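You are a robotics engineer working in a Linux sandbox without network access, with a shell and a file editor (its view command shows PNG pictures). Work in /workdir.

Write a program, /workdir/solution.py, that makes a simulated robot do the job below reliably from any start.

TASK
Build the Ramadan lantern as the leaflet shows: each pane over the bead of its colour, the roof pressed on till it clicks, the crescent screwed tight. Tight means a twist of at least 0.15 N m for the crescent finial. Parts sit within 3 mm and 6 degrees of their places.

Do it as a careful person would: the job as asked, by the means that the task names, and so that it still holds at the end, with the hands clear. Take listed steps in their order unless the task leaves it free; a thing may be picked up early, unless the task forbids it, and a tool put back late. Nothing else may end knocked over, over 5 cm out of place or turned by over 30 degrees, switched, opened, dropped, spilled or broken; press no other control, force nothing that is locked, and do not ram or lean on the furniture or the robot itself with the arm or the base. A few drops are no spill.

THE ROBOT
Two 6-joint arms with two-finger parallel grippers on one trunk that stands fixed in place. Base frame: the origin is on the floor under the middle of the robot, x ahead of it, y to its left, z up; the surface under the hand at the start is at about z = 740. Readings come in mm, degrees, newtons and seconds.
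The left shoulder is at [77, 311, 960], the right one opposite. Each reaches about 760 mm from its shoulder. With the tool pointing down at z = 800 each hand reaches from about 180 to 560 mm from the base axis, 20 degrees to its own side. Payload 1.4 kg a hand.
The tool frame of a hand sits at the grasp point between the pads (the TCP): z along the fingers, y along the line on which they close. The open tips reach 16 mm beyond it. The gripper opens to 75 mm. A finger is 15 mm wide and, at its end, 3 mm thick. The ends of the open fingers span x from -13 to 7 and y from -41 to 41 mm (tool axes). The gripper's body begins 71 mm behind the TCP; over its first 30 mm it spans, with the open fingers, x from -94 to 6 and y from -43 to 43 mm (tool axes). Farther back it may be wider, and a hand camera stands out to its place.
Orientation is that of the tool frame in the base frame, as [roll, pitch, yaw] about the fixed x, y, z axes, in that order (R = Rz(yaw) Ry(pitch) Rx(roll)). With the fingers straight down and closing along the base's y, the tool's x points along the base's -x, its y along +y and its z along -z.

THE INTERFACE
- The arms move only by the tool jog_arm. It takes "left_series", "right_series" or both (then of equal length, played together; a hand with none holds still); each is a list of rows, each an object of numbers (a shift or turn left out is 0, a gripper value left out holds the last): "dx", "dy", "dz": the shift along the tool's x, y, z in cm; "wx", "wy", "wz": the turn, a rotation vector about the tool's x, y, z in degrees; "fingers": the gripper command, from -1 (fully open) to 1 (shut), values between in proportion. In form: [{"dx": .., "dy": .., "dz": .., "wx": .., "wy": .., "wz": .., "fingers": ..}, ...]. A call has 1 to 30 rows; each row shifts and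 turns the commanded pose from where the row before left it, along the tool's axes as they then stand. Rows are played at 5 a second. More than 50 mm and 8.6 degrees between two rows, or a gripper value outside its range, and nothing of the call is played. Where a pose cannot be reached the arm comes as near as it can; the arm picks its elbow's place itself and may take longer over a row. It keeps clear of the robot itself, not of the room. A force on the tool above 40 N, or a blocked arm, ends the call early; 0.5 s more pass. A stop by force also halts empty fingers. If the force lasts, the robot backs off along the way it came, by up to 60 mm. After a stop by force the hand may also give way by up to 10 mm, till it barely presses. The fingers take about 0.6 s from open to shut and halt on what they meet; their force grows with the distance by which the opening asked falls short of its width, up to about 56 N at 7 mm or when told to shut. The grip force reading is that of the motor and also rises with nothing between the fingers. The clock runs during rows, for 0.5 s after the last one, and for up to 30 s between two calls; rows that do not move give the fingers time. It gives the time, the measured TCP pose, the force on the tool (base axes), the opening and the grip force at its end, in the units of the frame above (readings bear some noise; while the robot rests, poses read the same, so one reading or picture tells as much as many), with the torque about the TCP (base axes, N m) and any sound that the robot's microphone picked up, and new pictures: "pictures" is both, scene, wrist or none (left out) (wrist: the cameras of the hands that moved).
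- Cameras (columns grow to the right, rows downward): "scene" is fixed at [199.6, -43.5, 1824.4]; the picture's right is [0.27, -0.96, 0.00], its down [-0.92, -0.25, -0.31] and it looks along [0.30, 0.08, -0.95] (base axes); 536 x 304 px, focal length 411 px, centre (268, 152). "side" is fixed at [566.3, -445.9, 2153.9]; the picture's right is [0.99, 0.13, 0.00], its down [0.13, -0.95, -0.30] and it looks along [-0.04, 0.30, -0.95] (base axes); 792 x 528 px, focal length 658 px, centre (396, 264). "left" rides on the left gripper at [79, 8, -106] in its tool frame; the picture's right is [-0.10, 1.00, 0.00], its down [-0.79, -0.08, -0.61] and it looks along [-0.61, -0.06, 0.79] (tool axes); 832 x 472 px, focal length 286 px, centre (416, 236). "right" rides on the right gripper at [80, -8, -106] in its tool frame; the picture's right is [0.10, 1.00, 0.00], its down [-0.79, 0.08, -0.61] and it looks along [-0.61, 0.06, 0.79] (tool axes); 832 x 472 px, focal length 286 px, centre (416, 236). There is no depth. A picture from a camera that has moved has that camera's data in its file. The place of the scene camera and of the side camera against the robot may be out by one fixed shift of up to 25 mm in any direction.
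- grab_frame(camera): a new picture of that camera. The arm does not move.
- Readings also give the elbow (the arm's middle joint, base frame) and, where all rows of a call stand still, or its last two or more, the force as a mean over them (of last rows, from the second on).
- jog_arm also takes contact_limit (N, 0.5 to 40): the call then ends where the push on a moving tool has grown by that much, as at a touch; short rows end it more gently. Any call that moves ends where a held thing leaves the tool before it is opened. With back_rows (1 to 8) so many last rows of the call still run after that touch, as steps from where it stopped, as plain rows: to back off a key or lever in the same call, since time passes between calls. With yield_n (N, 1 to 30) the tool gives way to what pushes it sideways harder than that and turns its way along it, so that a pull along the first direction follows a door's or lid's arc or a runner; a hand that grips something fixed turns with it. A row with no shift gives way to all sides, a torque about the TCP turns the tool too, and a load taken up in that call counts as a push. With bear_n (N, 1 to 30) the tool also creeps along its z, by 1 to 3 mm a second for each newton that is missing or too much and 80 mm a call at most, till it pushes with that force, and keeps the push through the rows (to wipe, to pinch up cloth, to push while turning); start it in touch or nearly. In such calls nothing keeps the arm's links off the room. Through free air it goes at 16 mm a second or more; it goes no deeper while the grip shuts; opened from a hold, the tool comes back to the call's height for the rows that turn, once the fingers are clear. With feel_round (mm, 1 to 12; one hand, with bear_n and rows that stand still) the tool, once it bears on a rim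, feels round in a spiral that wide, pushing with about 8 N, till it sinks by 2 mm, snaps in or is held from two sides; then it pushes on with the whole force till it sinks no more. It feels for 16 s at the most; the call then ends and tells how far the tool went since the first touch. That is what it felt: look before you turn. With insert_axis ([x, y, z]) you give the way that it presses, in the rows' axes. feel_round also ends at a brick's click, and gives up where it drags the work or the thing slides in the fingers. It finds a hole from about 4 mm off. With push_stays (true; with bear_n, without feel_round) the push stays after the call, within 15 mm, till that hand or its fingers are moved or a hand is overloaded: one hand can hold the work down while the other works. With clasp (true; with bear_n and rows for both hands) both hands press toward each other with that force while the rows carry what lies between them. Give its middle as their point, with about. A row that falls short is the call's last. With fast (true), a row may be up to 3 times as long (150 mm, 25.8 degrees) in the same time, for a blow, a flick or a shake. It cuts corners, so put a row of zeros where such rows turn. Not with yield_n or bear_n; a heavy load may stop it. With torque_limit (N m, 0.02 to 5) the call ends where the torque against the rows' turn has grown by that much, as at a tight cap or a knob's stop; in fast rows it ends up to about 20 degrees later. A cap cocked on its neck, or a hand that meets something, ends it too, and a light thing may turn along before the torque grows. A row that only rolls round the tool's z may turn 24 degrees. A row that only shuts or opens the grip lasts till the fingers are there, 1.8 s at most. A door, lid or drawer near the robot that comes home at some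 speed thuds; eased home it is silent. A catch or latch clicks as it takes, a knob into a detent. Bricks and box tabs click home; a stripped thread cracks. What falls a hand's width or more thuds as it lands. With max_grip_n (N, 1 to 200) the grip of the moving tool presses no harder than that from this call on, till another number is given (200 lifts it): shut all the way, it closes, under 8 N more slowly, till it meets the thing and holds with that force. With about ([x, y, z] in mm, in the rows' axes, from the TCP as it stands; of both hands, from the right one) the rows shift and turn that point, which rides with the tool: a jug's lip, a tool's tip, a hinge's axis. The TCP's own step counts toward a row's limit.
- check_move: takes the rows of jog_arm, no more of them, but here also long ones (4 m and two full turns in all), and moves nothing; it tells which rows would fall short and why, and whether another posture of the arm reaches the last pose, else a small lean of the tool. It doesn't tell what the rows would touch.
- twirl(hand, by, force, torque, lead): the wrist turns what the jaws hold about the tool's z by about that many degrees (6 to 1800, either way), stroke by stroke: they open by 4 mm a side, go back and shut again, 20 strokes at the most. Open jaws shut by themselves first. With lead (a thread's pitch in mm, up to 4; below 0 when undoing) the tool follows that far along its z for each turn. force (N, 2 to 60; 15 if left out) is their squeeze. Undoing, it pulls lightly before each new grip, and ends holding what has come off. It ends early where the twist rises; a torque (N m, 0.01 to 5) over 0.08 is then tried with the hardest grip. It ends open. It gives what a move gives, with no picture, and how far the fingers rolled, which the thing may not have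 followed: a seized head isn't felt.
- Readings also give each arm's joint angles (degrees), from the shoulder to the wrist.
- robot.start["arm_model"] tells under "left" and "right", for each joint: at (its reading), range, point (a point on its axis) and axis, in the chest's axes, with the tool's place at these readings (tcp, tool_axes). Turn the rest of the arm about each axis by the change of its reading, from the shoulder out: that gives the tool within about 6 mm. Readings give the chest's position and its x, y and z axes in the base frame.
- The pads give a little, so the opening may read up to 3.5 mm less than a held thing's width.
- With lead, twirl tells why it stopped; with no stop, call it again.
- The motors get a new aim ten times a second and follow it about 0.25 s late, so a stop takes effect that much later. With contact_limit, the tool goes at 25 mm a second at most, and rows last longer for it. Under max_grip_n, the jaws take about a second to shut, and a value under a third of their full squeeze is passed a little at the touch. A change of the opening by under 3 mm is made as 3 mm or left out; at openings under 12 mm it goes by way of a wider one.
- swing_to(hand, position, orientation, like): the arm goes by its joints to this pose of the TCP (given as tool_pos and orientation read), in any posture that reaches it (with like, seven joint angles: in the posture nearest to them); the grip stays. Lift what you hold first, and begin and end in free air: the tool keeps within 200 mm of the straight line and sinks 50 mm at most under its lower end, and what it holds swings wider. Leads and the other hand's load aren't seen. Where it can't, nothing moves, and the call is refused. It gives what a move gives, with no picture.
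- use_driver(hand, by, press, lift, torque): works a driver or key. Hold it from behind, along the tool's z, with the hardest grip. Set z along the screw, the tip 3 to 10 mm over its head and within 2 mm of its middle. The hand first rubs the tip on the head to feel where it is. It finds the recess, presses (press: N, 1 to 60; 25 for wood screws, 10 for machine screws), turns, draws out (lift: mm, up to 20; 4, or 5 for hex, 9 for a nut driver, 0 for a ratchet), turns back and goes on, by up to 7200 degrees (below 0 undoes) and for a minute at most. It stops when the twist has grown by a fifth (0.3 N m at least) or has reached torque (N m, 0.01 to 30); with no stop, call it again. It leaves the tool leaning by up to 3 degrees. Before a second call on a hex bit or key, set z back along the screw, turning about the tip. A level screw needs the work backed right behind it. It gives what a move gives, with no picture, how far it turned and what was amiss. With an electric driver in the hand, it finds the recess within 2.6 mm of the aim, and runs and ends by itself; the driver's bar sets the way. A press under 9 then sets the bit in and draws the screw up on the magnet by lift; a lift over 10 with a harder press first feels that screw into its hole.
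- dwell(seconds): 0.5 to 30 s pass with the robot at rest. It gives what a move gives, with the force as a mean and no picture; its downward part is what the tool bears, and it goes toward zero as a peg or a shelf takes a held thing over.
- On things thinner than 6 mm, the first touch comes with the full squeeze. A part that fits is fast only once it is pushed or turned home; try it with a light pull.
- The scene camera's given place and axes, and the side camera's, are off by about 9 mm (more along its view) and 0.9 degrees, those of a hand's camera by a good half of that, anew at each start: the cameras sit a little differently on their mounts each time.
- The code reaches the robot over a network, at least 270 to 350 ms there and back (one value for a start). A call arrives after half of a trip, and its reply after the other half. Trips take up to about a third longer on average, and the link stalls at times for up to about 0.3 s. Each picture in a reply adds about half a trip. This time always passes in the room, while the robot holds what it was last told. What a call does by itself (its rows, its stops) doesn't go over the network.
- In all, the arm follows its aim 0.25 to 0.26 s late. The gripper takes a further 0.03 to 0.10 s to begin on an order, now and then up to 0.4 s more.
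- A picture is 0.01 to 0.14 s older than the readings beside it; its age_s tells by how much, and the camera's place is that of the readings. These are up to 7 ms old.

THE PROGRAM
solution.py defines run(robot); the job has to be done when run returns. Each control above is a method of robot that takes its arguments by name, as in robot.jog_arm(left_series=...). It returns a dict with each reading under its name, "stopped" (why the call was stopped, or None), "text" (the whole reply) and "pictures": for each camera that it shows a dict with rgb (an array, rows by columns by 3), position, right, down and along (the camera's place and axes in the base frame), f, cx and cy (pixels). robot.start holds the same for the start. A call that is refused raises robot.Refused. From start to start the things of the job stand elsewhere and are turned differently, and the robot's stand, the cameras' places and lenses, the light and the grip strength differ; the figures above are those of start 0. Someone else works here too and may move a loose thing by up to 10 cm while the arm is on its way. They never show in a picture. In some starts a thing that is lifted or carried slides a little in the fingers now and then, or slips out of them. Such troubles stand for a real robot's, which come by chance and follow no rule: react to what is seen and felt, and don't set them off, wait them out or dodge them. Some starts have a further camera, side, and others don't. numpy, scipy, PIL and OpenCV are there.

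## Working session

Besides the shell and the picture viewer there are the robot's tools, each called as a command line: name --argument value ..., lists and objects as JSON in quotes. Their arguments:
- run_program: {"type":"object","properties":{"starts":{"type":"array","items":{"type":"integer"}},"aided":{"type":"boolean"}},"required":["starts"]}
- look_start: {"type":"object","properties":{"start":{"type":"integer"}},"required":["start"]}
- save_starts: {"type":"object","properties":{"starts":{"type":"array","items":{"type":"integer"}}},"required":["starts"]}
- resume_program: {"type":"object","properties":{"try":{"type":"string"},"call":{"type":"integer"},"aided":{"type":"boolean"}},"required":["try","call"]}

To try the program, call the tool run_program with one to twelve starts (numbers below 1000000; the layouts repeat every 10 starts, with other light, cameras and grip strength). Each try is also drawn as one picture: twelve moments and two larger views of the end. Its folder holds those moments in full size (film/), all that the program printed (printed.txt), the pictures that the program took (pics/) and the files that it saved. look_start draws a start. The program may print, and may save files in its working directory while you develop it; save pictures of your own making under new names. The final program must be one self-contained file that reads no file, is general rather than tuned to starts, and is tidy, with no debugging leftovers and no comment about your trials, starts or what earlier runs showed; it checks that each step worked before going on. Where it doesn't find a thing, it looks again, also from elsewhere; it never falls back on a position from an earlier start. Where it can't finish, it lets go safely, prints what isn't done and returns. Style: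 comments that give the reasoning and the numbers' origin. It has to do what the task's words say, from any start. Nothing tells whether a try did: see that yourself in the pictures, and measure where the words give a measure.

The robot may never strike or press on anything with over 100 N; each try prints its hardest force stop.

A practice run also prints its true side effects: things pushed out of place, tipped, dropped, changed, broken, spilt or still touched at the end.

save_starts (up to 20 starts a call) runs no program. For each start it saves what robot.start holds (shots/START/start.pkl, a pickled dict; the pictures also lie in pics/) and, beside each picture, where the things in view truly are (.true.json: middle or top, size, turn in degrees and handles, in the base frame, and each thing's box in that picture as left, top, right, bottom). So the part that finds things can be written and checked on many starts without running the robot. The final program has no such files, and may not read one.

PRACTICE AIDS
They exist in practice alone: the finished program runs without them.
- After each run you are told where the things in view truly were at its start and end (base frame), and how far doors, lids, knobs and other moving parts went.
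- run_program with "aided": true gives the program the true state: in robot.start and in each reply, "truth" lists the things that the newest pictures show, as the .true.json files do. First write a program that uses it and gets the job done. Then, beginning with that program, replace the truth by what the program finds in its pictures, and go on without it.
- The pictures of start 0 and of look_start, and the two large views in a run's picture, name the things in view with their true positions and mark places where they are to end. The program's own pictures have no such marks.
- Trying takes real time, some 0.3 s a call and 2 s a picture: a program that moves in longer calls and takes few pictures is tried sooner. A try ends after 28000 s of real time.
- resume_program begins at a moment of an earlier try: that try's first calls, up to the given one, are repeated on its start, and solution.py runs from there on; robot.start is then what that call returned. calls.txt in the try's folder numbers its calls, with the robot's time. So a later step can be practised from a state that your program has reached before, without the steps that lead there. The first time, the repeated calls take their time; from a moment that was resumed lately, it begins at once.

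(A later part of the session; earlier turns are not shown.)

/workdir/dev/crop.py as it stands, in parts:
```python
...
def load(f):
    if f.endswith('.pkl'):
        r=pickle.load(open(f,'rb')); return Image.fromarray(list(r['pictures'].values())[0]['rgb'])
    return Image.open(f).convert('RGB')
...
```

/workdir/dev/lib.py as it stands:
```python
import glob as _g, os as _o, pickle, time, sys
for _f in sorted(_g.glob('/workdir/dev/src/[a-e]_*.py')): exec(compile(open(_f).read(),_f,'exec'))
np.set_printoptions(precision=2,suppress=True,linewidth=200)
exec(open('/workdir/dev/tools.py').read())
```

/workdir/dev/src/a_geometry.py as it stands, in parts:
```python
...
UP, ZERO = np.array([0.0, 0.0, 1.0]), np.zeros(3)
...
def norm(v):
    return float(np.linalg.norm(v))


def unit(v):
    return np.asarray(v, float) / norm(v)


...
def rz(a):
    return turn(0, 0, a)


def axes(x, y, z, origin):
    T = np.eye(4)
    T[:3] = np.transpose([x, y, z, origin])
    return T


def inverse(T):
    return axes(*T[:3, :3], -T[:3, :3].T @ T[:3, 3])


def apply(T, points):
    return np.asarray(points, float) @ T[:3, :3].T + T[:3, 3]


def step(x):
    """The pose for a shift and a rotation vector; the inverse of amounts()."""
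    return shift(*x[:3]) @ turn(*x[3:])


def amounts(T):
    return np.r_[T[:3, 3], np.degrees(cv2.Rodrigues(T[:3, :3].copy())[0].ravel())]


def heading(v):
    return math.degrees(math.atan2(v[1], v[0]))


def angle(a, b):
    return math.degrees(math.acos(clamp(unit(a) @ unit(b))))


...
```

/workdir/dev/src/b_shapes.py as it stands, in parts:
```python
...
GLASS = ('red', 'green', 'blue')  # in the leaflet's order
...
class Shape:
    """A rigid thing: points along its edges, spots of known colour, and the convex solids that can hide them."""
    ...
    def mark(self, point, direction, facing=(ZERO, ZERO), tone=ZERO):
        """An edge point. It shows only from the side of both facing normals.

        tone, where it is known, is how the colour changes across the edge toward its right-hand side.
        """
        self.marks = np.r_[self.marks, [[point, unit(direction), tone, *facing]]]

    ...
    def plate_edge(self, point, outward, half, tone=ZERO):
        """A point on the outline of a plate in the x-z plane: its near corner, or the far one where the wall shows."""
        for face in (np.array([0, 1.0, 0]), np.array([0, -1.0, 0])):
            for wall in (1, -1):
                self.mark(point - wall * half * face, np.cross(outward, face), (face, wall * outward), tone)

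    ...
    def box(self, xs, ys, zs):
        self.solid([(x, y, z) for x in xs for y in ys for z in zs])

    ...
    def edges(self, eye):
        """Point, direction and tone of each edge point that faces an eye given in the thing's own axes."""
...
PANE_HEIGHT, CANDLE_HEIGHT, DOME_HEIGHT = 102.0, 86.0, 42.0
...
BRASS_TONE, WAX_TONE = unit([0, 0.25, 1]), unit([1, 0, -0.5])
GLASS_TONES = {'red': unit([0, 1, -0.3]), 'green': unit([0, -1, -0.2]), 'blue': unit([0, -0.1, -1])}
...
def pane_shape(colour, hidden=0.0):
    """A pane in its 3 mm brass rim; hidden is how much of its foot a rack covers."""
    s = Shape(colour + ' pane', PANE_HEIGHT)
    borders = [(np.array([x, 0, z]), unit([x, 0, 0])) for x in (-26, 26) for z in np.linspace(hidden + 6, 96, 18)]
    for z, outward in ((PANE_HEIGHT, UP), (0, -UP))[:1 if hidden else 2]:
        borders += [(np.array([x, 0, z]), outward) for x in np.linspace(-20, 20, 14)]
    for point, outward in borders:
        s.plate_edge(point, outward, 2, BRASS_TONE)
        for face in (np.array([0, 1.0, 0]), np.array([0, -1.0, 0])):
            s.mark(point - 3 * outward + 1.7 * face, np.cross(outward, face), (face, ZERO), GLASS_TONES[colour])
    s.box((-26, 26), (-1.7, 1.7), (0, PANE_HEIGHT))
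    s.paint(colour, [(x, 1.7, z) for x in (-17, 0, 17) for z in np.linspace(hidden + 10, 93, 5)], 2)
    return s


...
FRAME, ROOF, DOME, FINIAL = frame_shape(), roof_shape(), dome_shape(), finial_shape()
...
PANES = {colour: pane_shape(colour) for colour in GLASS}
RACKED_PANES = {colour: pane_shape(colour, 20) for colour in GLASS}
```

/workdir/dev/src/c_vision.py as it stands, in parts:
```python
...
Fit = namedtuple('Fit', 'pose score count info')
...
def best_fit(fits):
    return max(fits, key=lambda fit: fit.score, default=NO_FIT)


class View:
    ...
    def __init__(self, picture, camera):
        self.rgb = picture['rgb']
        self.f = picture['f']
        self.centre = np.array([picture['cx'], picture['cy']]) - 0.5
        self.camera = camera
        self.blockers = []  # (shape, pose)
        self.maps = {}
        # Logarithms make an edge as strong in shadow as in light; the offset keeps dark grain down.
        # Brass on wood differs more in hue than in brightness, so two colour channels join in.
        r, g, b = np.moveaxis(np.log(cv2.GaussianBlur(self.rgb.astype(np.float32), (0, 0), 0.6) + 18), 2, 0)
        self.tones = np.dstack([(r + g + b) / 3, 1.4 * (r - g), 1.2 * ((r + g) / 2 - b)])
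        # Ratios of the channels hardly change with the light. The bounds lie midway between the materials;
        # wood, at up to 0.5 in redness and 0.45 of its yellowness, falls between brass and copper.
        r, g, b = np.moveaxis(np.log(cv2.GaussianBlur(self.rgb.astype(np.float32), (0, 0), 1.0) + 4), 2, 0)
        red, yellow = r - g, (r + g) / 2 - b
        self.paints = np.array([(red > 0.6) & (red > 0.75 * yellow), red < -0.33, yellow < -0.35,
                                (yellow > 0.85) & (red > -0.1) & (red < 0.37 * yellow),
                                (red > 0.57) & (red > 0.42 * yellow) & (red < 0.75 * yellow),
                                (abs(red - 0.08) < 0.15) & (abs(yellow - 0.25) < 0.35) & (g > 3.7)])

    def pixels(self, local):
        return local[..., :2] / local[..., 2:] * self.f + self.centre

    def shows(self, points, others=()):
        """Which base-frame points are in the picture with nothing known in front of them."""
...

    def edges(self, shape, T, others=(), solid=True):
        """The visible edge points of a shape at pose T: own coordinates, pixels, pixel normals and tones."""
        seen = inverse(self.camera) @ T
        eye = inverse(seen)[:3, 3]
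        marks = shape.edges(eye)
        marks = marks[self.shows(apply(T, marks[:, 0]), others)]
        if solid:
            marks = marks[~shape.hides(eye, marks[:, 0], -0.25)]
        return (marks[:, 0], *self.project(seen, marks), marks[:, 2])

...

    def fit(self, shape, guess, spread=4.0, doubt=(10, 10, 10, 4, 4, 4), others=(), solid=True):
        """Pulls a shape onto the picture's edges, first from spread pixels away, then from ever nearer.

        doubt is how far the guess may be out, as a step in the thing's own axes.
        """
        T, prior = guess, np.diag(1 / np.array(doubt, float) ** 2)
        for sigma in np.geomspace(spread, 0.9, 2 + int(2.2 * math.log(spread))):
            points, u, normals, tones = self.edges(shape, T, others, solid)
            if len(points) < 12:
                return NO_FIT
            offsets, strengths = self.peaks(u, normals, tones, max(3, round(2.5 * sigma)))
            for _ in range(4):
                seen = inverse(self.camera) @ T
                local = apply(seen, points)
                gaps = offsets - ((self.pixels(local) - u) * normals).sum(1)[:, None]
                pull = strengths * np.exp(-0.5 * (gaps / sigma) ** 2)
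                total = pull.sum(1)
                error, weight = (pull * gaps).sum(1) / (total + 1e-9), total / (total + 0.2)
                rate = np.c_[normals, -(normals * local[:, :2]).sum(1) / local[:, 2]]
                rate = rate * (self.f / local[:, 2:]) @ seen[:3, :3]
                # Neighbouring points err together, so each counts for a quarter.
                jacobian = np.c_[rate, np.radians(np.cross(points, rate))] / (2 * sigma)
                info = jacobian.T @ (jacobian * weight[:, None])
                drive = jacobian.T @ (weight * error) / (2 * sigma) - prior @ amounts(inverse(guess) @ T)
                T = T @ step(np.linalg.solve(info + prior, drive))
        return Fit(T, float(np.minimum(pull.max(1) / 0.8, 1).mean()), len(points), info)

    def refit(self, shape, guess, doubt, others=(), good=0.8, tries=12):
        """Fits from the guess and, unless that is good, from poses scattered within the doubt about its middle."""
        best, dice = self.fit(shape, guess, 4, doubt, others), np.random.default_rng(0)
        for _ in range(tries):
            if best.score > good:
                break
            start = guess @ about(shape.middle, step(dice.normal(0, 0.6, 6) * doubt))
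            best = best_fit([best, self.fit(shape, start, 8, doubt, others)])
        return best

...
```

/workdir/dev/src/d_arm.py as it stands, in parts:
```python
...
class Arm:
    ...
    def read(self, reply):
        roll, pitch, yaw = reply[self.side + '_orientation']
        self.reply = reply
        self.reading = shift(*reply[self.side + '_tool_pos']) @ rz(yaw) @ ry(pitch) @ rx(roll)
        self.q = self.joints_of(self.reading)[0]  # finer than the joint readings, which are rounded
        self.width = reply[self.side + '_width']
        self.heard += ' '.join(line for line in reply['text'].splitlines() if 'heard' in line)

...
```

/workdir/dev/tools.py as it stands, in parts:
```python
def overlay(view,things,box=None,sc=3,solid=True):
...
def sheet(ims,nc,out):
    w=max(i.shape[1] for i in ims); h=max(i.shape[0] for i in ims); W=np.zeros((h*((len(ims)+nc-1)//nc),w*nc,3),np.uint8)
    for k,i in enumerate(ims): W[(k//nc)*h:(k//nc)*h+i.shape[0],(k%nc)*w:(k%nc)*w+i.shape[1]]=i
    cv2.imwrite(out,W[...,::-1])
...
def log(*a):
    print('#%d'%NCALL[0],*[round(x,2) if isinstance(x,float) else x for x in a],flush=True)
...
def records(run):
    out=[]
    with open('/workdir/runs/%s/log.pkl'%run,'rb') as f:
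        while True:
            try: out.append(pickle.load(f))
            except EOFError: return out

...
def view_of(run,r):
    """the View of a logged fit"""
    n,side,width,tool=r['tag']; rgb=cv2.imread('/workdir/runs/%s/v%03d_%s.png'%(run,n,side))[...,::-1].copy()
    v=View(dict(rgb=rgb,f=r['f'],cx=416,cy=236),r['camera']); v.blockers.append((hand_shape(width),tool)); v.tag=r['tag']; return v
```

```bash
cd /workdir/dev && awk '{n=substr($1,2)+0} (n>=120&&n<=219)||(n>=405&&n<=464)' ../runs/024_start114/out.txt | cut -c1-150 | grep -v press
```

```text
#121 grip -0.11 51.1
#123 held 0.98 122 [-0.56  0.75  0.75  0.7  -0.86  0.64]
#123 turn 19.24
#124 held 0.83 124 [-1.36  0.16 -7.86  0.22  0.96 -0.7 ]
#124 lantern 0.86 145 [309.0 -19.4 739.8 | yaw -34.5 tilt 0.0]
#124 enter 15.35 [  4.49   2.74 119.35   0.23   1.1   -0.43]
#125 held 0.88 124 [ 0.04  0.19  0.3   0.13 -0.05 -0.27]
#125 lantern 0.87 159 [309.1 -20.4 740.4 | yaw -34.3 tilt 0.1]
#125 enter 3.31 [ -1.03   1.96 107.31   0.54  -0.14  -0.68]
#136 sunk -0.62 [ 0.01 -2.   -9.63]
#137 held 0.89 124 [-0.07 -0.52 -0.01 -0.23  0.04  0.01]
#137 lantern 0.91 160 [309.5 -19.0 739.8 | yaw -34.4 tilt 0.1]
#137 enter -8.93 [-0.97 -3.42 95.07  1.21 -0.09 -0.13]
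#138 held 0.88 124 [ 0.05  0.06  0.09 -0.1  -0.04  0.33]
#138 lantern 0.91 143 [310.5 -19.4 740.0 | yaw -34.2 tilt 0.3]
#138 enter 6.75 [ -0.68  -0.73 110.75  -0.1   -0.29   0.35]
#149 sunk -1.79 [ -0.36  -2.48 -10.8 ]
#150 held 0.89 124 [-0.07 -0.24 -0.19  0.07  0.05 -0.31]
#150 lantern 0.89 162 [309.9 -18.5 739.9 | yaw -34.3 tilt 0.0]
#150 enter -10.8 [ 0.17 -3.56 93.2   1.04  0.57  0.11]
#151 held 0.84 124 [ 0.07 -0.05 -0.04 -0.1  -0.04  0.08]
#151 lantern 0.91 151 [309.2 -19.9 740.4 | yaw -34.6 tilt 0.2]
#151 enter 5.1 [  1.46   0.08 109.1    0.14  -0.36   0.47]
#162 sunk -0.09 [ 0.89 -1.32 -9.09]
#163 held 0.89 124 [-0.01 -0.22  0.11 -0.13  0.01 -0.09]
#163 lantern 0.91 160 [310.0 -19.1 739.6 | yaw -34.4 tilt 0.2]
#163 enter -8.36 [-0.27 -3.79 95.64  1.41 -0.01 -0.04]
#164 held 0.87 124 [ 0.    0.01 -0.01 -0.04  0.04 -0.07]
#164 lantern 0.91 160 [310.6 -19.0 740.1 | yaw -34.3 tilt 0.1]
#164 enter 4.23 [ -0.89   1.95 108.23   0.11  -0.18  -0.08]
#175 sunk 5.32 [ 0.16 -1.78 -3.68]
#176 held 0.87 124 [ 0.01  0.13  0.09  0.09 -0.04  0.34]
#176 lantern 0.86 161 [310.4 -18.5 739.2 | yaw -34.3 tilt 0.0]
#176 enter -2.65 [  0.43  -0.45 101.35   0.62   0.36   0.14]
#177 held 0.84 124 [ 0.07 -0.06 -0.07 -0.04 -0.07 -0.2 ]
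#177 lantern 0.89 155 [311.2 -18.7 740.6 | yaw -34.4 tilt 0.2]
#177 enter 4.35 [  2.78   0.21 108.35   0.16  -0.25   0.34]
#184 sunk 4.61 [ 1.71 -1.36 -4.39]
#185 held 0.88 124 [ 0.1   0.23  0.22  0.02 -0.08  0.26]
#185 lantern 0.88 161 [310.0 -18.3 739.7 | yaw -34.4 tilt 0.1]
#185 enter -3.08 [  3.84  -1.76 100.92   0.61  -0.4    0.23]
#186 held 0.86 124 [-0.19 -0.09 -0.16  0.05  0.19 -0.11]
#186 lantern 0.89 161 [308.5 -20.3 740.3 | yaw -34.4 tilt 0.2]
#186 enter 5.06 [ -0.05   1.67 109.06   0.36   0.37  -0.01]
#200 sunk 0.0 [ 2.06 -2.79 -9.  ]
#201 held 0.89 124 [ 0.05 -0.04  0.07 -0.03 -0.08  0.04]
#201 lantern 0.89 160 [309.5 -18.7 740.6 | yaw -34.4 tilt 0.1]
#201 enter -9.11 [-0.95 -3.47 94.89  0.7   0.39  0.18]
#202 held 0.86 124 [-0.01 -0.22 -0.25 -0.08  0.03 -0.16]
#202 lantern 0.88 141 [310.7 -18.6 739.8 | yaw -34.2 tilt 0.1]
#202 enter 7.81 [ -0.06  -2.67 111.81  -0.02  -0.04  -0.38]
#212 sunk -0.68 [-0.11 -0.38 -9.68]
#213 held 0.89 124 [-0.    0.05  0.11  0.08 -0.03  0.07]
#213 lantern 0.87 168 [310.6 -18.8 739.5 | yaw -34.2 tilt 0.2]
#213 enter -9.4 [ 0.21 -3.37 94.6   1.77  0.43 -0.29]
#216 down 0.65 [-0.29 -6.75  0.63 -0.92 -0.06 -0.02]
#219 lantern 0.87 371 [311.8 -18.3 740.0 | yaw -34.4 tilt 0.3]
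#219 inspect 0.95 32 (np.float64(1.0), array([-0.  , -0.38,  1.28, -0.57,  0.02,  0.45]))
#219 took 349.63 378.4
#219 STATE 3
#219 ===== green pane
#405 grip 0.39 46.4
#407 held 1.0 327 [-0.27  0.78 -0.03 -0.02 -0.14 -0.2 ]
#407 turn 19.67
#408 held 0.99 327 [-0.15  0.02 -0.05  0.01  0.17  0.06]
#408 lantern 0.71 84 [315.3 -16.9 732.8 | yaw -33.5 tilt 1.8]
#408 enter 29.75 [-1.64  1.02 37.75 -0.28  2.53 -0.66]
#409 held 0.99 328 [-1.23 -0.03  0.05 -0.05  1.46 -0.26]
#409 lantern 0.65 63 [317.7 -15.9 729.6 | yaw -34.8 tilt 1.6]
#409 enter 12.17 [-6.7  -2.18 20.17  0.58  1.36  1.17]
#410 held 1.0 331 [-0.84 -0.01 -0.02 -0.01  1.04 -0.25]
#410 lantern 0.69 66 [318.4 -15.7 727.6 | yaw -36.4 tilt 1.9]
#410 enter 13.14 [-7.   -0.34 21.14 -0.14  2.54  1.84]
#411 held 0.97 331 [-1.06 -0.15  0.07 -0.2   1.2  -0.21]
#411 lantern 0.7 96 [309.8 -9.6 711.9 | yaw -37.1 tilt 1.9]
#411 enter 29.29 [ -0.25 -11.17  37.29   0.35   1.85   1.52]
#412 held 1.0 342 [-8.08 -1.38  1.31 -1.69  9.26 -1.21]
#412 lantern 0.8 26 [314.4 -7.8 712.0 | yaw -37.6 tilt 4.1]
#412 enter 26.74 [-1.57 -7.32 34.74 -0.56  9.79 -0.36]
#413 held 0.91 279 [-13.61  -4.32   2.56  -5.38  15.62  -2.33]
#413 lantern 0.86 15 [313.4 -9.1 711.4 | yaw -38.7 tilt 3.4]
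#413 enter 28.16 [ 2.64  3.11 36.16 -4.23 10.89 -1.68]
#414 held 0.89 266 [-10.47  -4.15   1.66  -4.61  11.33  -0.67]
#414 lantern 0.77 22 [315.7 -10.3 715.4 | yaw -39.0 tilt 4.1]
#414 enter 24.96 [ 6.53  6.95 32.96 -0.99  7.94 -0.87]
#415 held 0.87 260 [-8.14 -2.74  0.99 -2.81  8.78  0.1 ]
#415 lantern 0.63 43 [314.9 -11.5 716.8 | yaw -38.7 tilt 4.2]
#415 enter 24.46 [ 8.01  8.82 32.46  1.14  5.29 -0.79]
#416 held 0.85 204 [-6.83 -2.16  0.63 -2.26  7.17 -0.  ]
#416 lantern 0.46 80 [318.0 -13.4 719.4 | yaw -38.8 tilt 6.5]
#419 held 0.91 205 [ 0.09  0.03  0.04  0.02 -0.    0.07]
#419 turn 14.28
#420 held 0.9 258 [ 3.15  0.58 -3.3   0.61 -3.34  0.19]
#420 lantern 0.65 58 [296.6 -12.9 736.8 | yaw -34.3 tilt 0.7]
#420 enter 12.05 [-7.88 -7.21 20.05  1.11 -1.55 -0.2 ]
#421 held 0.93 258 [-0.18 -0.05 -0.08 -0.11  0.27  0.02]
#421 lantern 0.78 22 [286.4 -6.7 730.9 | yaw -33.2 tilt 0.8]
#421 enter 4.48 [-15.22 -12.52  12.48   0.75   1.39  -2.22]
#422 held 0.92 210 [-0.99 -0.25 -0.08 -0.28  1.04  0.09]
#422 lantern 0.81 15 [286.0 -3.3 733.9 | yaw -32.5 tilt 1.8]
#422 enter 2.8 [-14.84 -12.02  10.8    0.34   1.23  -3.22]
#423 held 0.91 207 [-2.25 -0.87 -0.01 -0.86  2.27 -0.27]
#423 lantern 0.48 63 [279.2 -1.3 728.6 | yaw -33.2 tilt 2.9]
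#426 held 0.92 205 [-0.27 -0.1  -0.02 -0.11  0.31 -0.07]
#426 turn 13.6
#427 held 0.89 206 [ 0.03  0.03 -0.01  0.02  0.02  0.07]
#427 lantern 0.77 63 [299.8 -16.4 740.0 | yaw -32.6 tilt 1.0]
#427 enter 18.32 [-1.84 -5.99 26.32 -0.98  0.84 -1.56]
#428 held 0.88 205 [-0.1  -0.03 -0.04 -0.02  0.01 -0.04]
#428 lantern 0.72 19 [306.3 -11.2 738.8 | yaw -30.9 tilt 0.7]
#428 enter 1.54 [-4.34  5.49  9.54  1.02  1.83 -1.65]
#429 held 0.9 205 [ 0.02  0.02 -0.03 -0.02  0.08  0.14]
#429 lantern 0.55 21 [307.4 -16.9 741.2 | yaw -28.2 tilt 0.7]
#429 enter -0.94 [ 4.61  3.23  7.06  0.61  0.64 -2.29]
#430 held 0.89 205 [ 0.01 -0.03 -0.   -0.02 -0.01 -0.1 ]
#430 lantern 0.68 45 [298.9 -17.0 738.7 | yaw -29.8 tilt 0.4]
#430 enter 4.33 [-1.29 -4.9  12.33 -0.72 -0.03  1.59]
#439 sunk 6.69 [ 1.49 -1.37  1.71]
#440 held 0.88 205 [-0.14 -0.02  0.01 -0.03  0.16  0.09]
#440 lantern 0.51 32 [289.2 -14.0 737.4 | yaw -31.3 tilt 0.7]
#443 held 0.9 205 [ 0.01 -0.01  0.01 -0.02  0.02 -0.08]
#443 turn 13.41
#444 held 0.89 205 [-0.02 -0.01  0.    0.02  0.    0.05]
#444 lantern 0.86 79 [300.3 -19.2 739.7 | yaw -34.9 tilt 0.3]
#444 enter 24.13 [  1.42 -11.4   32.13  -0.16   0.45   0.52]
#445 held 0.89 205 [-0.02 -0.03  0.   -0.01 -0.03 -0.06]
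#445 lantern 0.92 26 [299.8 -18.8 740.4 | yaw -34.7 tilt 0.1]
#445 enter 2.46 [ 0.21 -0.54 10.46  0.31  0.18  0.02]
#450 sunk -0.12 [-0.23 -0.57 -5.12]
#451 held 0.88 207 [-0.02  0.03 -0.01  0.04  0.02  0.07]
#451 lantern 0.96 14 [300.2 -19.1 740.3 | yaw -34.7 tilt 0.1]
#451 enter -5.12 [ 0.1   0.11  2.88  1.24  1.02 -0.33]
#454 down 3.08 [ 0.64  0.35  3.07  2.35  0.97 -0.18]
#459 TEXT heard: snap
#464 lantern 0.61 14 [302.4 -14.9 733.3 | yaw -34.6 tilt 1.0]
#464 inspect 0.57 310 (np.float64(0.54), array([-1.46, -2.46,  5.15,  0.33, -0.84,  2.32]))
#464 took 372.29 854.5
#464 STATE 8
#464 ===== dome
```

```bash
cd /workdir/dev && cat > f6.py <<'E'
from lib import *
import re
# measured vs true: held part against the lantern, in the camera's horizontal axes (along view, across, up)
for run in sys.argv[1:]:
    R=records(run); calls={r['call']:r for r in R if r['kind']=='call'}
    fits={}
    for r in R:
        if r['kind']=='fit': fits.setdefault(r['call'],[]).append(r)
    ent=[int(l.split()[0][1:]) for l in open('/workdir/runs/%s/out.txt'%run) if ' enter ' in l]
    last=None
    for c in ent:
        F=fits[c]; fr=best_fit([Fit(r['pose'],r['score'],r['count'],0) for r in F if r['name']=='frame'])
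        H=[r for r in F if r['name']!='frame']; h=max(H,key=lambda r:r['score']+(.05 if r is H[0] else 0)); name=h['name']
        tr=calls[c]['rep']['truth']; tf=[t for t in tr if 'frame' in t['name']]
        hz={'candle':42,'roof':56,'dome':21,'finial':27}.get(name,51); mid=apply(h['pose'],[0,0,hz])
        tp=[t for t in tr if name.split()[0] in t['name'] and name.split()[-1] in t['name'] and 'board' not in t['name']]
        if not tf or not tp: continue
        tp=min(tp,key=lambda t:norm(np.array(t['centre'])-mid))
        d=(mid-apply(fr.pose,[0,0,64]))-(np.array(tp['centre'])-tf[0]['centre'])
        A=rz(heading(h['camera'][:3,2]))[:3,:3]
        key=(name,tp['name'])
        print(c,name,'cnt',fr.count,'err(along,across,up)',np.round(d@A,1),'frame off',np.round((apply(fr.pose,[0,0,64])-tf[0]['centre'])@A,1),'pos',np.round((mid-fr.pose[:3,3])@A),'tilt',round(angle(h['pose'][:3,2],fr.pose[:3,2]),1),tp['tilt'])
E
python f6.py 024_start110 024_start114 | grep -v roof | awk 'NR%2==0 || /candle|dome/' | cut -c1-150
```

```text
37 candle cnt 386 err(along,across,up) [-0.9  1.9  2.1] frame off [ -2.6 -11.4  -0.4] pos [  3.   2. 112.] tilt 2.2 1
38 candle cnt 391 err(along,across,up) [ 2.1  0.9 -2.3] frame off [ -2.3 -11.6   0.4] pos [ 2. -0. 88.] tilt 4.1 2
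39 candle cnt 371 err(along,across,up) [ 3.3  0.7 -3.3] frame off [-2.7 -9.5  0.6] pos [-0. -2. 90.] tilt 3.7 5
40 candle cnt 373 err(along,across,up) [ 2.2  0.8 -2.2] frame off [-2.4 -9.6  0.6] pos [-3.  1. 92.] tilt 0.5 7
50 candle cnt 367 err(along,across,up) [ 6.4  1.1 -4.5] frame off [ -2.4 -10.7  -0. ] pos [ 5.  1. 81.] tilt 3.3 3
76 red pane cnt 383 err(along,across,up) [ 3.5  0.9 -2.4] frame off [  2.1 -11.4  -0.7] pos [-54.  -1. 205.] tilt 0.6 0
85 red pane cnt 379 err(along,across,up) [ 2.9  0.3 -2.7] frame off [  2.2 -11.6  -0.4] pos [-49.  -2. 171.] tilt 0.8 1
112 red pane cnt 94 err(along,across,up) [ 5.2  1.8 -2.8] frame off [  1.3 -12.6  -0.2] pos [ 55.   6. 180.] tilt 0.1 1
44 candle cnt 410 err(along,across,up) [-0.2 -0.6 -0.4] frame off [-4.4  4.8  0.1] pos [  0.   0. 109.] tilt 1.8 1
45 candle cnt 399 err(along,across,up) [-2.9 -0.4  2.1] frame off [-3.8  4.1  0.2] pos [-3.  1. 95.] tilt 1.0 1
53 candle cnt 390 err(along,across,up) [-1.7  0.2  1.7] frame off [-4.2  4.8  0.1] pos [ 5.  0. 91.] tilt 0.5 1
62 candle cnt 397 err(along,across,up) [-1.  -0.2  0.7] frame off [-4.4  5.3  0.1] pos [ 2.  0. 78.] tilt 1.3 3
84 red pane cnt 401 err(along,across,up) [ 5.2 -1.7 -4.4] frame off [-4.8  6.3  0.4] pos [-55.  -4. 203.] tilt 0.5 0
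94 red pane cnt 408 err(along,across,up) [ 5.9 -1.4 -4. ] frame off [-5.3  8.1  0.1] pos [-46.  -6. 171.] tilt 1.5 1
102 red pane cnt 395 err(along,across,up) [ 6.1 -1.8 -4.8] frame off [-5.4  7.4  0.2] pos [-45.  -3. 170.] tilt 2.2 2
125 red pane cnt 159 err(along,across,up) [ 3.7  1.8 -2.6] frame off [-3.7  3.7  0.4] pos [ 50.   3. 182.] tilt 0.6 0
138 red pane cnt 143 err(along,across,up) [ 3.5  2.3 -2.2] frame off [-4.   5.6 -0. ] pos [ 52.   4. 186.] tilt 0.3 1
151 red pane cnt 151 err(along,across,up) [ 4.4  2.1 -2.9] frame off [-4.   4.1  0.4] pos [ 52.   5. 184.] tilt 0.4 1
164 red pane cnt 160 err(along,across,up) [ 4.6  2.4 -2.7] frame off [-4.4  5.7  0.1] pos [ 50.   3. 183.] tilt 0.2 1
177 red pane cnt 155 err(along,across,up) [ 4.5  2.  -2.5] frame off [-4.5  6.2  0.6] pos [ 51.   6. 184.] tilt 0.3 1
186 red pane cnt 161 err(along,across,up) [ 4.1  1.9 -2.8] frame off [-4.   3.2  0.3] pos [ 50.   5. 184.] tilt 0.5 0
202 red pane cnt 141 err(along,across,up) [ 4.2  2.5 -2.1] frame off [-4.7  5.9 -0.2] pos [ 54.   5. 187.] tilt 0.0 1
236 green pane cnt 404 err(along,across,up) [ 6.6 -2.4 -4.5] frame off [3.8 8.9 0.1] pos [-51.  -6. 202.] tilt 1.0 1
247 green pane cnt 378 err(along,across,up) [ 6.4 -1.6 -4.7] frame off [ 4.4  8.6 -0.2] pos [-48.  -6. 174.] tilt 1.3 1
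292 green pane cnt 145 err(along,across,up) [ 5.3  2.  -3.9] frame off [4.5 6.7 0.1] pos [ 51.   7. 183.] tilt 0.3 2
330 blue pane cnt 345 err(along,across,up) [ 4.1 -0.7 -2.6] frame off [-6.8 -3.1 -1.2] pos [-55.  -4. 204.] tilt 0.3 1
344 blue pane cnt 331 err(along,across,up) [ 4.2 -0.4 -3.3] frame off [-7.9 -2.8 -0.7] pos [-49.  -2. 168.] tilt 2.3 2
369 blue pane cnt 58 err(along,across,up) [ 5.6  2.3 -2.9] frame off [-7.3 -4.4  1.3] pos [ 56.   3. 185.] tilt 0.9 1
483 dome cnt 271 err(along,across,up) [-0.6  0.2 -0.4] frame off [-1.9  5.2  1.5] pos [ -0.  -2. 271.] tilt 2.0 1
484 dome cnt 263 err(along,across,up) [-0.8 -0.3  0.2] frame off [-1.7  5.5  2. ] pos [ -2.   0. 257.] tilt 0.8 1
491 dome cnt 269 err(along,across,up) [-0.2  0.4 -0. ] frame off [-2.2  4.1  1.3] pos [  0.   1. 244.] tilt 2.6 1
```

```bash
cd /workdir/dev && cat > f7.py <<'E'
from lib import *
import json
print([ (t['name'],t['size']) for t in json.load(open('/workdir/shots/0/pics/000_scene.true.json'))['things']][:14])
ims=[]
for run,cs in (('024_start110',(76,112)),('024_start114',(84,125,236,330))):
    R=records(run); calls={r['call']:r for r in R if r['kind']=='call'}
    for c in cs:
        F=[r for r in R if r['kind']=='fit' and r['call']==c]
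        fr=best_fit([Fit(r['pose'],r['score'],r['count'],0) for r in F if r['name']=='frame'])
        H=[r for r in F if r['name']!='frame']; h=max(H,key=lambda r:r['score']+(.05 if r is H[0] else 0))
        v=view_of(run,h); P=PANES[h['name'].split()[0]]
        ims.append(overlay(v,[(P,h['pose'])],sc=3))
sheet(ims,3,'../pics/m.png')
E
python f7.py
```

```text
[('lantern frame', [173.0, 150.0, 128.0]), ('tall wax candle', [20.0, 20.0, 86.0]), ('red pane', [52.0, 4.0, 102.0]), ('green pane', [52.0, 4.0, 102.0]), ('blue pane', [52.0, 4.0, 102.0]), ('red pane', [52.0, 4.0, 102.0]), ('green pane', [52.0, 4.0, 102.0]), ('blue pane', [52.0, 4.0, 102.0]), ('copper dome', [56.0, 56.0, 42.0]), ('lantern roof', [141.0, 122.0, 112.0]), ('crescent finial', [32.0, 24.0, 54.0]), ('roof board', [260.0, 180.0, 12.0]), ('pane board', [230.0, 200.0, 32.0])]
```

View /workdir/pics/m.png

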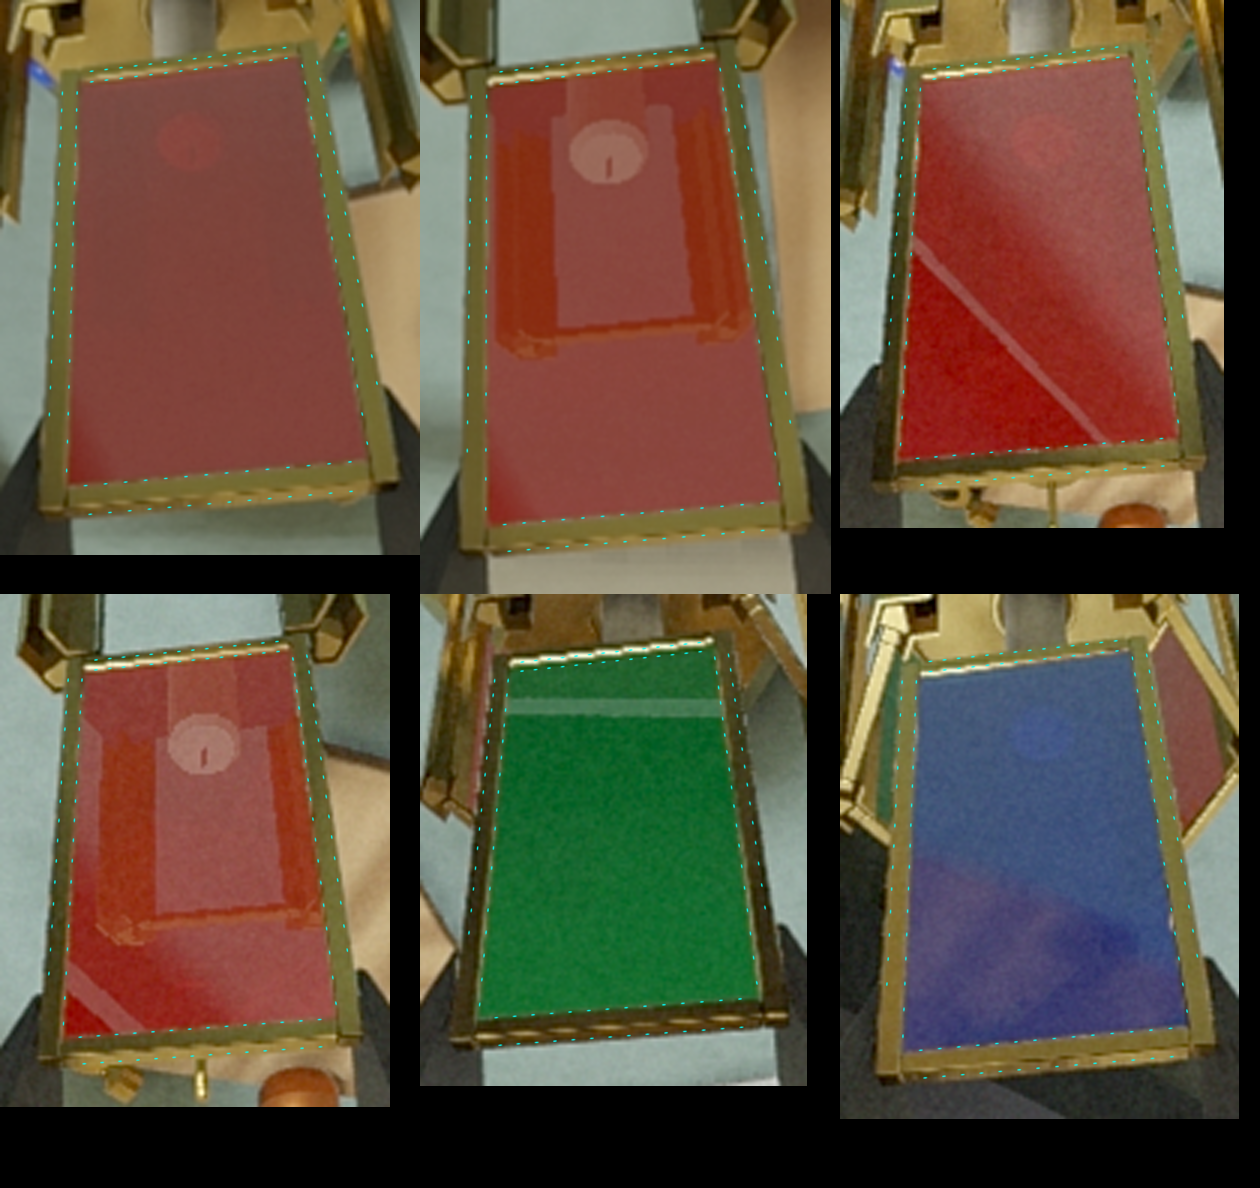

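```bash
cd /workdir/dev && cat > f8.py <<'E'
from lib import *
def pshape(colour,w,g,W=26,half=2):
    s = Shape(colour + ' pane', PANE_HEIGHT); hidden=0
    borders = [(np.array([x, 0, z]), unit([x, 0, 0])) for x in (-W, W) for z in np.linspace(hidden + 6, 96, 18)]
    for z, outward in ((PANE_HEIGHT, UP), (0, -UP))[:1 if hidden else 2]:
        borders += [(np.array([x, 0, z]), outward) for x in np.linspace(-20, 20, 14)]
    for point, outward in borders:
        s.plate_edge(point, outward, half, BRASS_TONE)
        for face in (np.array([0, 1.0, 0]), np.array([0, -1.0, 0])):
            for wall,depth in ((1,half),(-1,g)):
                s.mark(point - w * outward + depth * face, np.cross(outward, face), (face, wall*outward), GLASS_TONES[colour])
    s.box((-26, 26), (-.2, .2), (0, PANE_HEIGHT))
    return s
D=[]
for run in ('024_start110','024_start114'):
    R=records(run); calls={r['call']:r for r in R if r['kind']=='call'}
    for c in [int(l.split()[0][1:]) for l in open('/workdir/runs/%s/out.txt'%run) if ' enter ' in l]:
        F=[r for r in R if r['kind']=='fit' and r['call']==c]
        fr=best_fit([Fit(r['pose'],r['score'],r['count'],0) for r in F if r['name']=='frame'])
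        H=[r for r in F if r['name']!='frame']; h=max(H,key=lambda r:r['score']+(.05 if r is H[0] else 0)); name=h['name']
        if 'pane' not in name: continue
        tr=calls[c]['rep']['truth']; tf=[t for t in tr if 'frame' in t['name']]; mid=apply(h['pose'],[0,0,51])
        tp=min([t for t in tr if t['name']==name],key=lambda t:norm(np.array(t['centre'])-mid))
        D.append((view_of(run,h),name.split()[0],h['pose'],apply(fr.pose,[0,0,64])+np.array(tp['centre'])-tf[0]['centre'],fr.pose))
D=D[::2]
for w,g in ((3,1.7),(3.6,1),(4,1.7),(4,1),(4,0.3),(4.3,1)):
    S={c:pshape(c,w,g) for c in GLASS}; E=[]
    for v,c,T,true,fr in D:
        f=v.fit(S[c],T,5,(4,4,4,5,5,5)); f=v.fit(S[c],f.pose,2,(4,4,4,5,5,5)); A=rz(heading(v.camera[:3,2]))[:3,:3]
        E.append([*(apply(f.pose,[0,0,51])-true)@A,f.score])
    print(w,g,np.mean(E,0),np.std(E,0))
E
python f8.py
```

```text
3 1.7 [ 4.8   0.65 -3.15  0.81] [1.13 1.7  0.94 0.05]
3.6 1 [ 2.56  0.61 -1.08  0.9 ] [0.84 1.68 0.89 0.05]
4 1.7 [ 1.92  0.63 -0.22  0.89] [0.91 1.67 0.95 0.05]
4 1 [ 1.51  0.6  -0.05  0.87] [0.92 1.68 0.99 0.05]
4 0.3 [1.12 0.56 0.07 0.8 ] [0.94 1.68 1.02 0.04]
4.3 1 [0.8  0.61 0.64 0.79] [1.02 1.67 1.08 0.06]
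```

```bash
cd /workdir/dev && cat > f9.py <<'E'
from lib import *
import glob
for run in ['024_start110','024_start114']:
    R=records(run); best={}
    for r in R:
        if r['kind']=='fit' and r['score']>.88 and r['count']>70 and r['tag'] and ('pane' in r['name'] or r['name']=='frame'):
            k=(r['call'],r['name'])
            if k not in best or r['score']>best[k]['score']: best[k]=r
    S={}
    for (c,name),r in best.items():
        v=view_of(run,r); sh=FRAME if name=='frame' else RACKED_PANES[name.split()[0]]
        p=apply(r['pose'],sh.spots[:,:3]); p=p[v.shows(p)]
        if not len(p): continue
        col,row=np.rint(v.pixels(apply(inverse(v.camera),p))).astype(int).T
        rr,g,b=np.log(cv2.GaussianBlur(v.rgb.astype(np.float32),(0,0),1.0)+4)[row,col].T
        S.setdefault(name,[]).append((np.median(rr-g),np.median((rr+g)/2-b)))
    for n,x in S.items():
        x=np.array(x); print(run,n,len(x),'red',np.percentile(x[:,0],[0,10,50,90,100]),'yellow',np.percentile(x[:,1],[0,10,50,90,100]))
        if 'green' in n: print(x[np.argsort(-x[:,0])[:5]].round(2).tolist())
E
python f9.py; cat a4.py | head -40
```

```text
024_start110 red pane 8 red [1.08 1.17 1.28 1.47 1.48] yellow [1.16 1.18 1.23 1.41 1.45]
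024_start110 frame 3 red [0.2  0.22 0.33 0.34 0.35] yellow [0.98 1.04 1.27 1.28 1.28]
024_start110 green pane 24 red [-0.88 -0.82 -0.41 -0.03  0.14] yellow [-1.03 -0.87  0.28  0.81  0.81]
[[0.14000000059604645, -0.5299999713897705], [0.14000000059604645, -0.550000011920929], [0.0, -0.7599999904632568], [-0.10999999940395355, -1.0299999713897705], [-0.20999999344348907, 0.8100000023841858]]
024_start114 frame 30 red [0.01 0.07 0.18 0.28 0.3 ] yellow [0.5  0.7  0.97 1.1  1.12]
024_start114 red pane 10 red [0.93 0.99 1.16 1.36 1.42] yellow [0.59 0.74 1.13 1.23 1.29]
024_start114 green pane 15 red [-0.83 -0.76 -0.39 -0.18  0.17] yellow [-0.9  -0.2   0.7   0.75  0.77]
[[0.17000000178813934, -0.4699999988079071], [-0.1599999964237213, 0.7699999809265137], [-0.20999999344348907, 0.7400000095367432], [-0.20999999344348907, 0.75], [-0.3499999940395355, 0.7099999785423279]]
024_start114 blue pane 15 red [-0.44 -0.39 -0.11  0.08  0.18] yellow [-1.02 -0.98 -0.69 -0.63 -0.43]
from lib import *
def stances(shape,height,tilts,rolls,yaws,pivot):
    out=[]
    for t in tilts:
        for r in rolls:
            for y in yaws:
                T=rz(y)@ry(t)@rz(r); m=apply(T,shape.middle); out.append(shift(-m[0],-m[1],height-apply(T,[0,0,pivot])[2])@T)
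    return out
J={'finial':(FINIAL,stances(FINIAL,TABLE+19,(90,115),(0,60,90,120),range(0,360,20),12),2,(500,-400),220,(8,8,8,25,25,35)),
'dome':(DOME,stances(DOME,TABLE+8,(0,),(0,),(0,),0),2,(500,-400),220,(8,8,8,20,20,1)),
'roof':(ROOF,stances(ROOF,TABLE+12,(0,),(0,),range(0,60,8),0),1,(480,-330),220,(15,15,15,8,8,8)),
'candle':(HELD_UP_CANDLE,stances(CANDLE,TABLE+12,(0,),(0,),(0,),0),6,(480,300),220,(8,8,8,4,4,1)),
'red':(RACKED_PANES['red'],stances(CANDLE,TABLE+12,(0,),(0,),range(0,180,12),0),6,(480,300),220,(8,8,8,4,4,8)),
'green':(RACKED_PANES['green'],stances(CANDLE,TABLE+12,(0,),(0,),range(0,180,12),0),6,(480,300),220,(8,8,8,4,4,8)),
'blue':(RACKED_PANES['blue'],stances(CANDLE,TABLE+12,(0,),(0,),range(0,180,12),0),6,(480,300),220,(8,8,8,4,4,8)),
'frame':(FRAME,stances(FRAME,TABLE,(0,),(0,),range(0,60,6),0),0,(480,-60),200,(20,20,20,5,5,6))}
ims=[]
for name in sys.argv[1:]:
  shape,S,i,c,rad,doubt=J[name]
  for s in range(110,120):
    tr,data=pickle.load(open('../runs/021_start%d/data.pkl'%s,'rb'))
    side,m,rep=data[i]; a=arm_of(rep,side); a.mount=m; v=a.view(); t=time.time()
    C=v.search(shape,S,c,rad,12); t1=time.time()
    F=[v.fit(shape,T,5,doubt) for T in C]; F=[f for f in F if f.pose is not None]
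    F.sort(key=lambda f:-f.score*min(v.share(shape,f.pose),.7)); D=[]
    for f in F:
        if all(norm(apply(f.pose,shape.middle)-apply(g.pose,shape.middle))>30 for g in D): D.append(f)
    TT=[np.array(t['centre']) for t in list(rep['truth'])+tr if name in t['name'] and 'board' not in t['name']]
    print(name,s,'%.1f %.1f'%(t1-t,time.time()-t1),' | '.join('%.2f %.2f n%d d%.0f'%(f.score,v.share(shape,f.pose),f.count,min(norm(apply(f.pose,shape.middle)-p) for p in TT)) for f in D[:4]))
    if D and name=='finial': ims.append(overlay(v,[(shape,D[0].pose)],sc=4))
if ims: sheet(ims,5,'../pics/m.png')
```

```bash
cd /workdir/dev && cp -r src src_v2 && python - <<'E'
import re
def sub(f,a,b,n=1):
    s=open('src/'+f).read(); assert s.count(a)>=1,(f,a); open('src/'+f,'w').write(s.replace(a,b,n))
# pane rim
sub('b_shapes.py','A pane in its 3 mm brass rim','A pane in its brass rim, 4 wide and 4 thick')
sub('b_shapes.py','''            s.mark(point - 3 * outward + 1.7 * face, np.cross(outward, face), (face, ZERO), GLASS_TONES[colour])
    s.box((-26, 26), (-1.7, 1.7), (0, PANE_HEIGHT))''','''            for wall, depth in ((1, 2.0), (-1, 1.2)):  # the glass ends at the rim's corner, or at the foot of its wall
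                s.mark(point - 3.9 * outward + depth * face, np.cross(outward, face), (face, wall * outward), GLASS_TONES[colour])
    s.box((-26, 26), (-1.2, 1.2), (0, PANE_HEIGHT))''')
sub('c_vision.py','''(red > 0.6) & (red > 0.75 * yellow), red < -0.33, yellow < -0.35,
''','''(red > 0.6) & (red > 0.75 * yellow),
                                (red < np.clip(0.35 * yellow - 0.33, -0.33, -0.08)) & (yellow > -0.3), yellow < -0.3,
''')
sub('c_vision.py','''falls between brass and copper.
''','''falls between brass and copper.
        # Glass lets its ground shine through: green turns olive over wood.
''')
sub('c_vision.py','''doubt=(10, 10, 10, 4, 4, 4), others=(), solid=True):''','''doubt=(10, 10, 10, 4, 4, 4), solid=True, pivot=np.eye(4)):''')
sub('c_vision.py','''        doubt is how far the guess may be out, as a step in the thing's own axes.
        """
        T, prior = guess, np.diag(1 / np.array(doubt, float) ** 2)
''','''        doubt is how far the guess may be out, as a step in the axes of a pivot that is fixed to the thing.
        """
        scaled = np.array([amounts(inverse(pivot) @ step(x / 10) @ pivot) * 10 / doubt for x in np.eye(6)])
        T, prior = guess, scaled @ scaled.T
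''')
sub('c_vision.py','self.edges(shape, T, others, solid)','self.edges(shape, T, solid)')
sub('c_vision.py','def edges(self, shape, T, others=(), solid=True):','def edges(self, shape, T, solid=True):')
sub('c_vision.py','marks = marks[self.shows(apply(T, marks[:, 0]), others)]','marks = marks[self.shows(apply(T, marks[:, 0]))]')
sub('c_vision.py','def refit(self, shape, guess, doubt, others=(), good=0.8, tries=12):','def refit(self, shape, guess, doubt, good, tries):')
sub('c_vision.py','self.fit(shape, guess, 4, doubt, others)','self.fit(shape, guess, 4, doubt)')
sub('c_vision.py','self.fit(shape, start, 8, doubt, others)','self.fit(shape, start, 8, doubt)')
E
grep -n others src/c_vision.py
```

```text
44:    def shows(self, points, others=()):
49:        for shape, T in (*self.blockers, *others):
69:    def colours(self, shape, T, others=()):
71:        spots = shape.spots[self.shows(apply(T, shape.spots[:, :3]), others)]
77:    def share(self, shape, T, others=()):
78:        matches = self.colours(shape, T, others)
```

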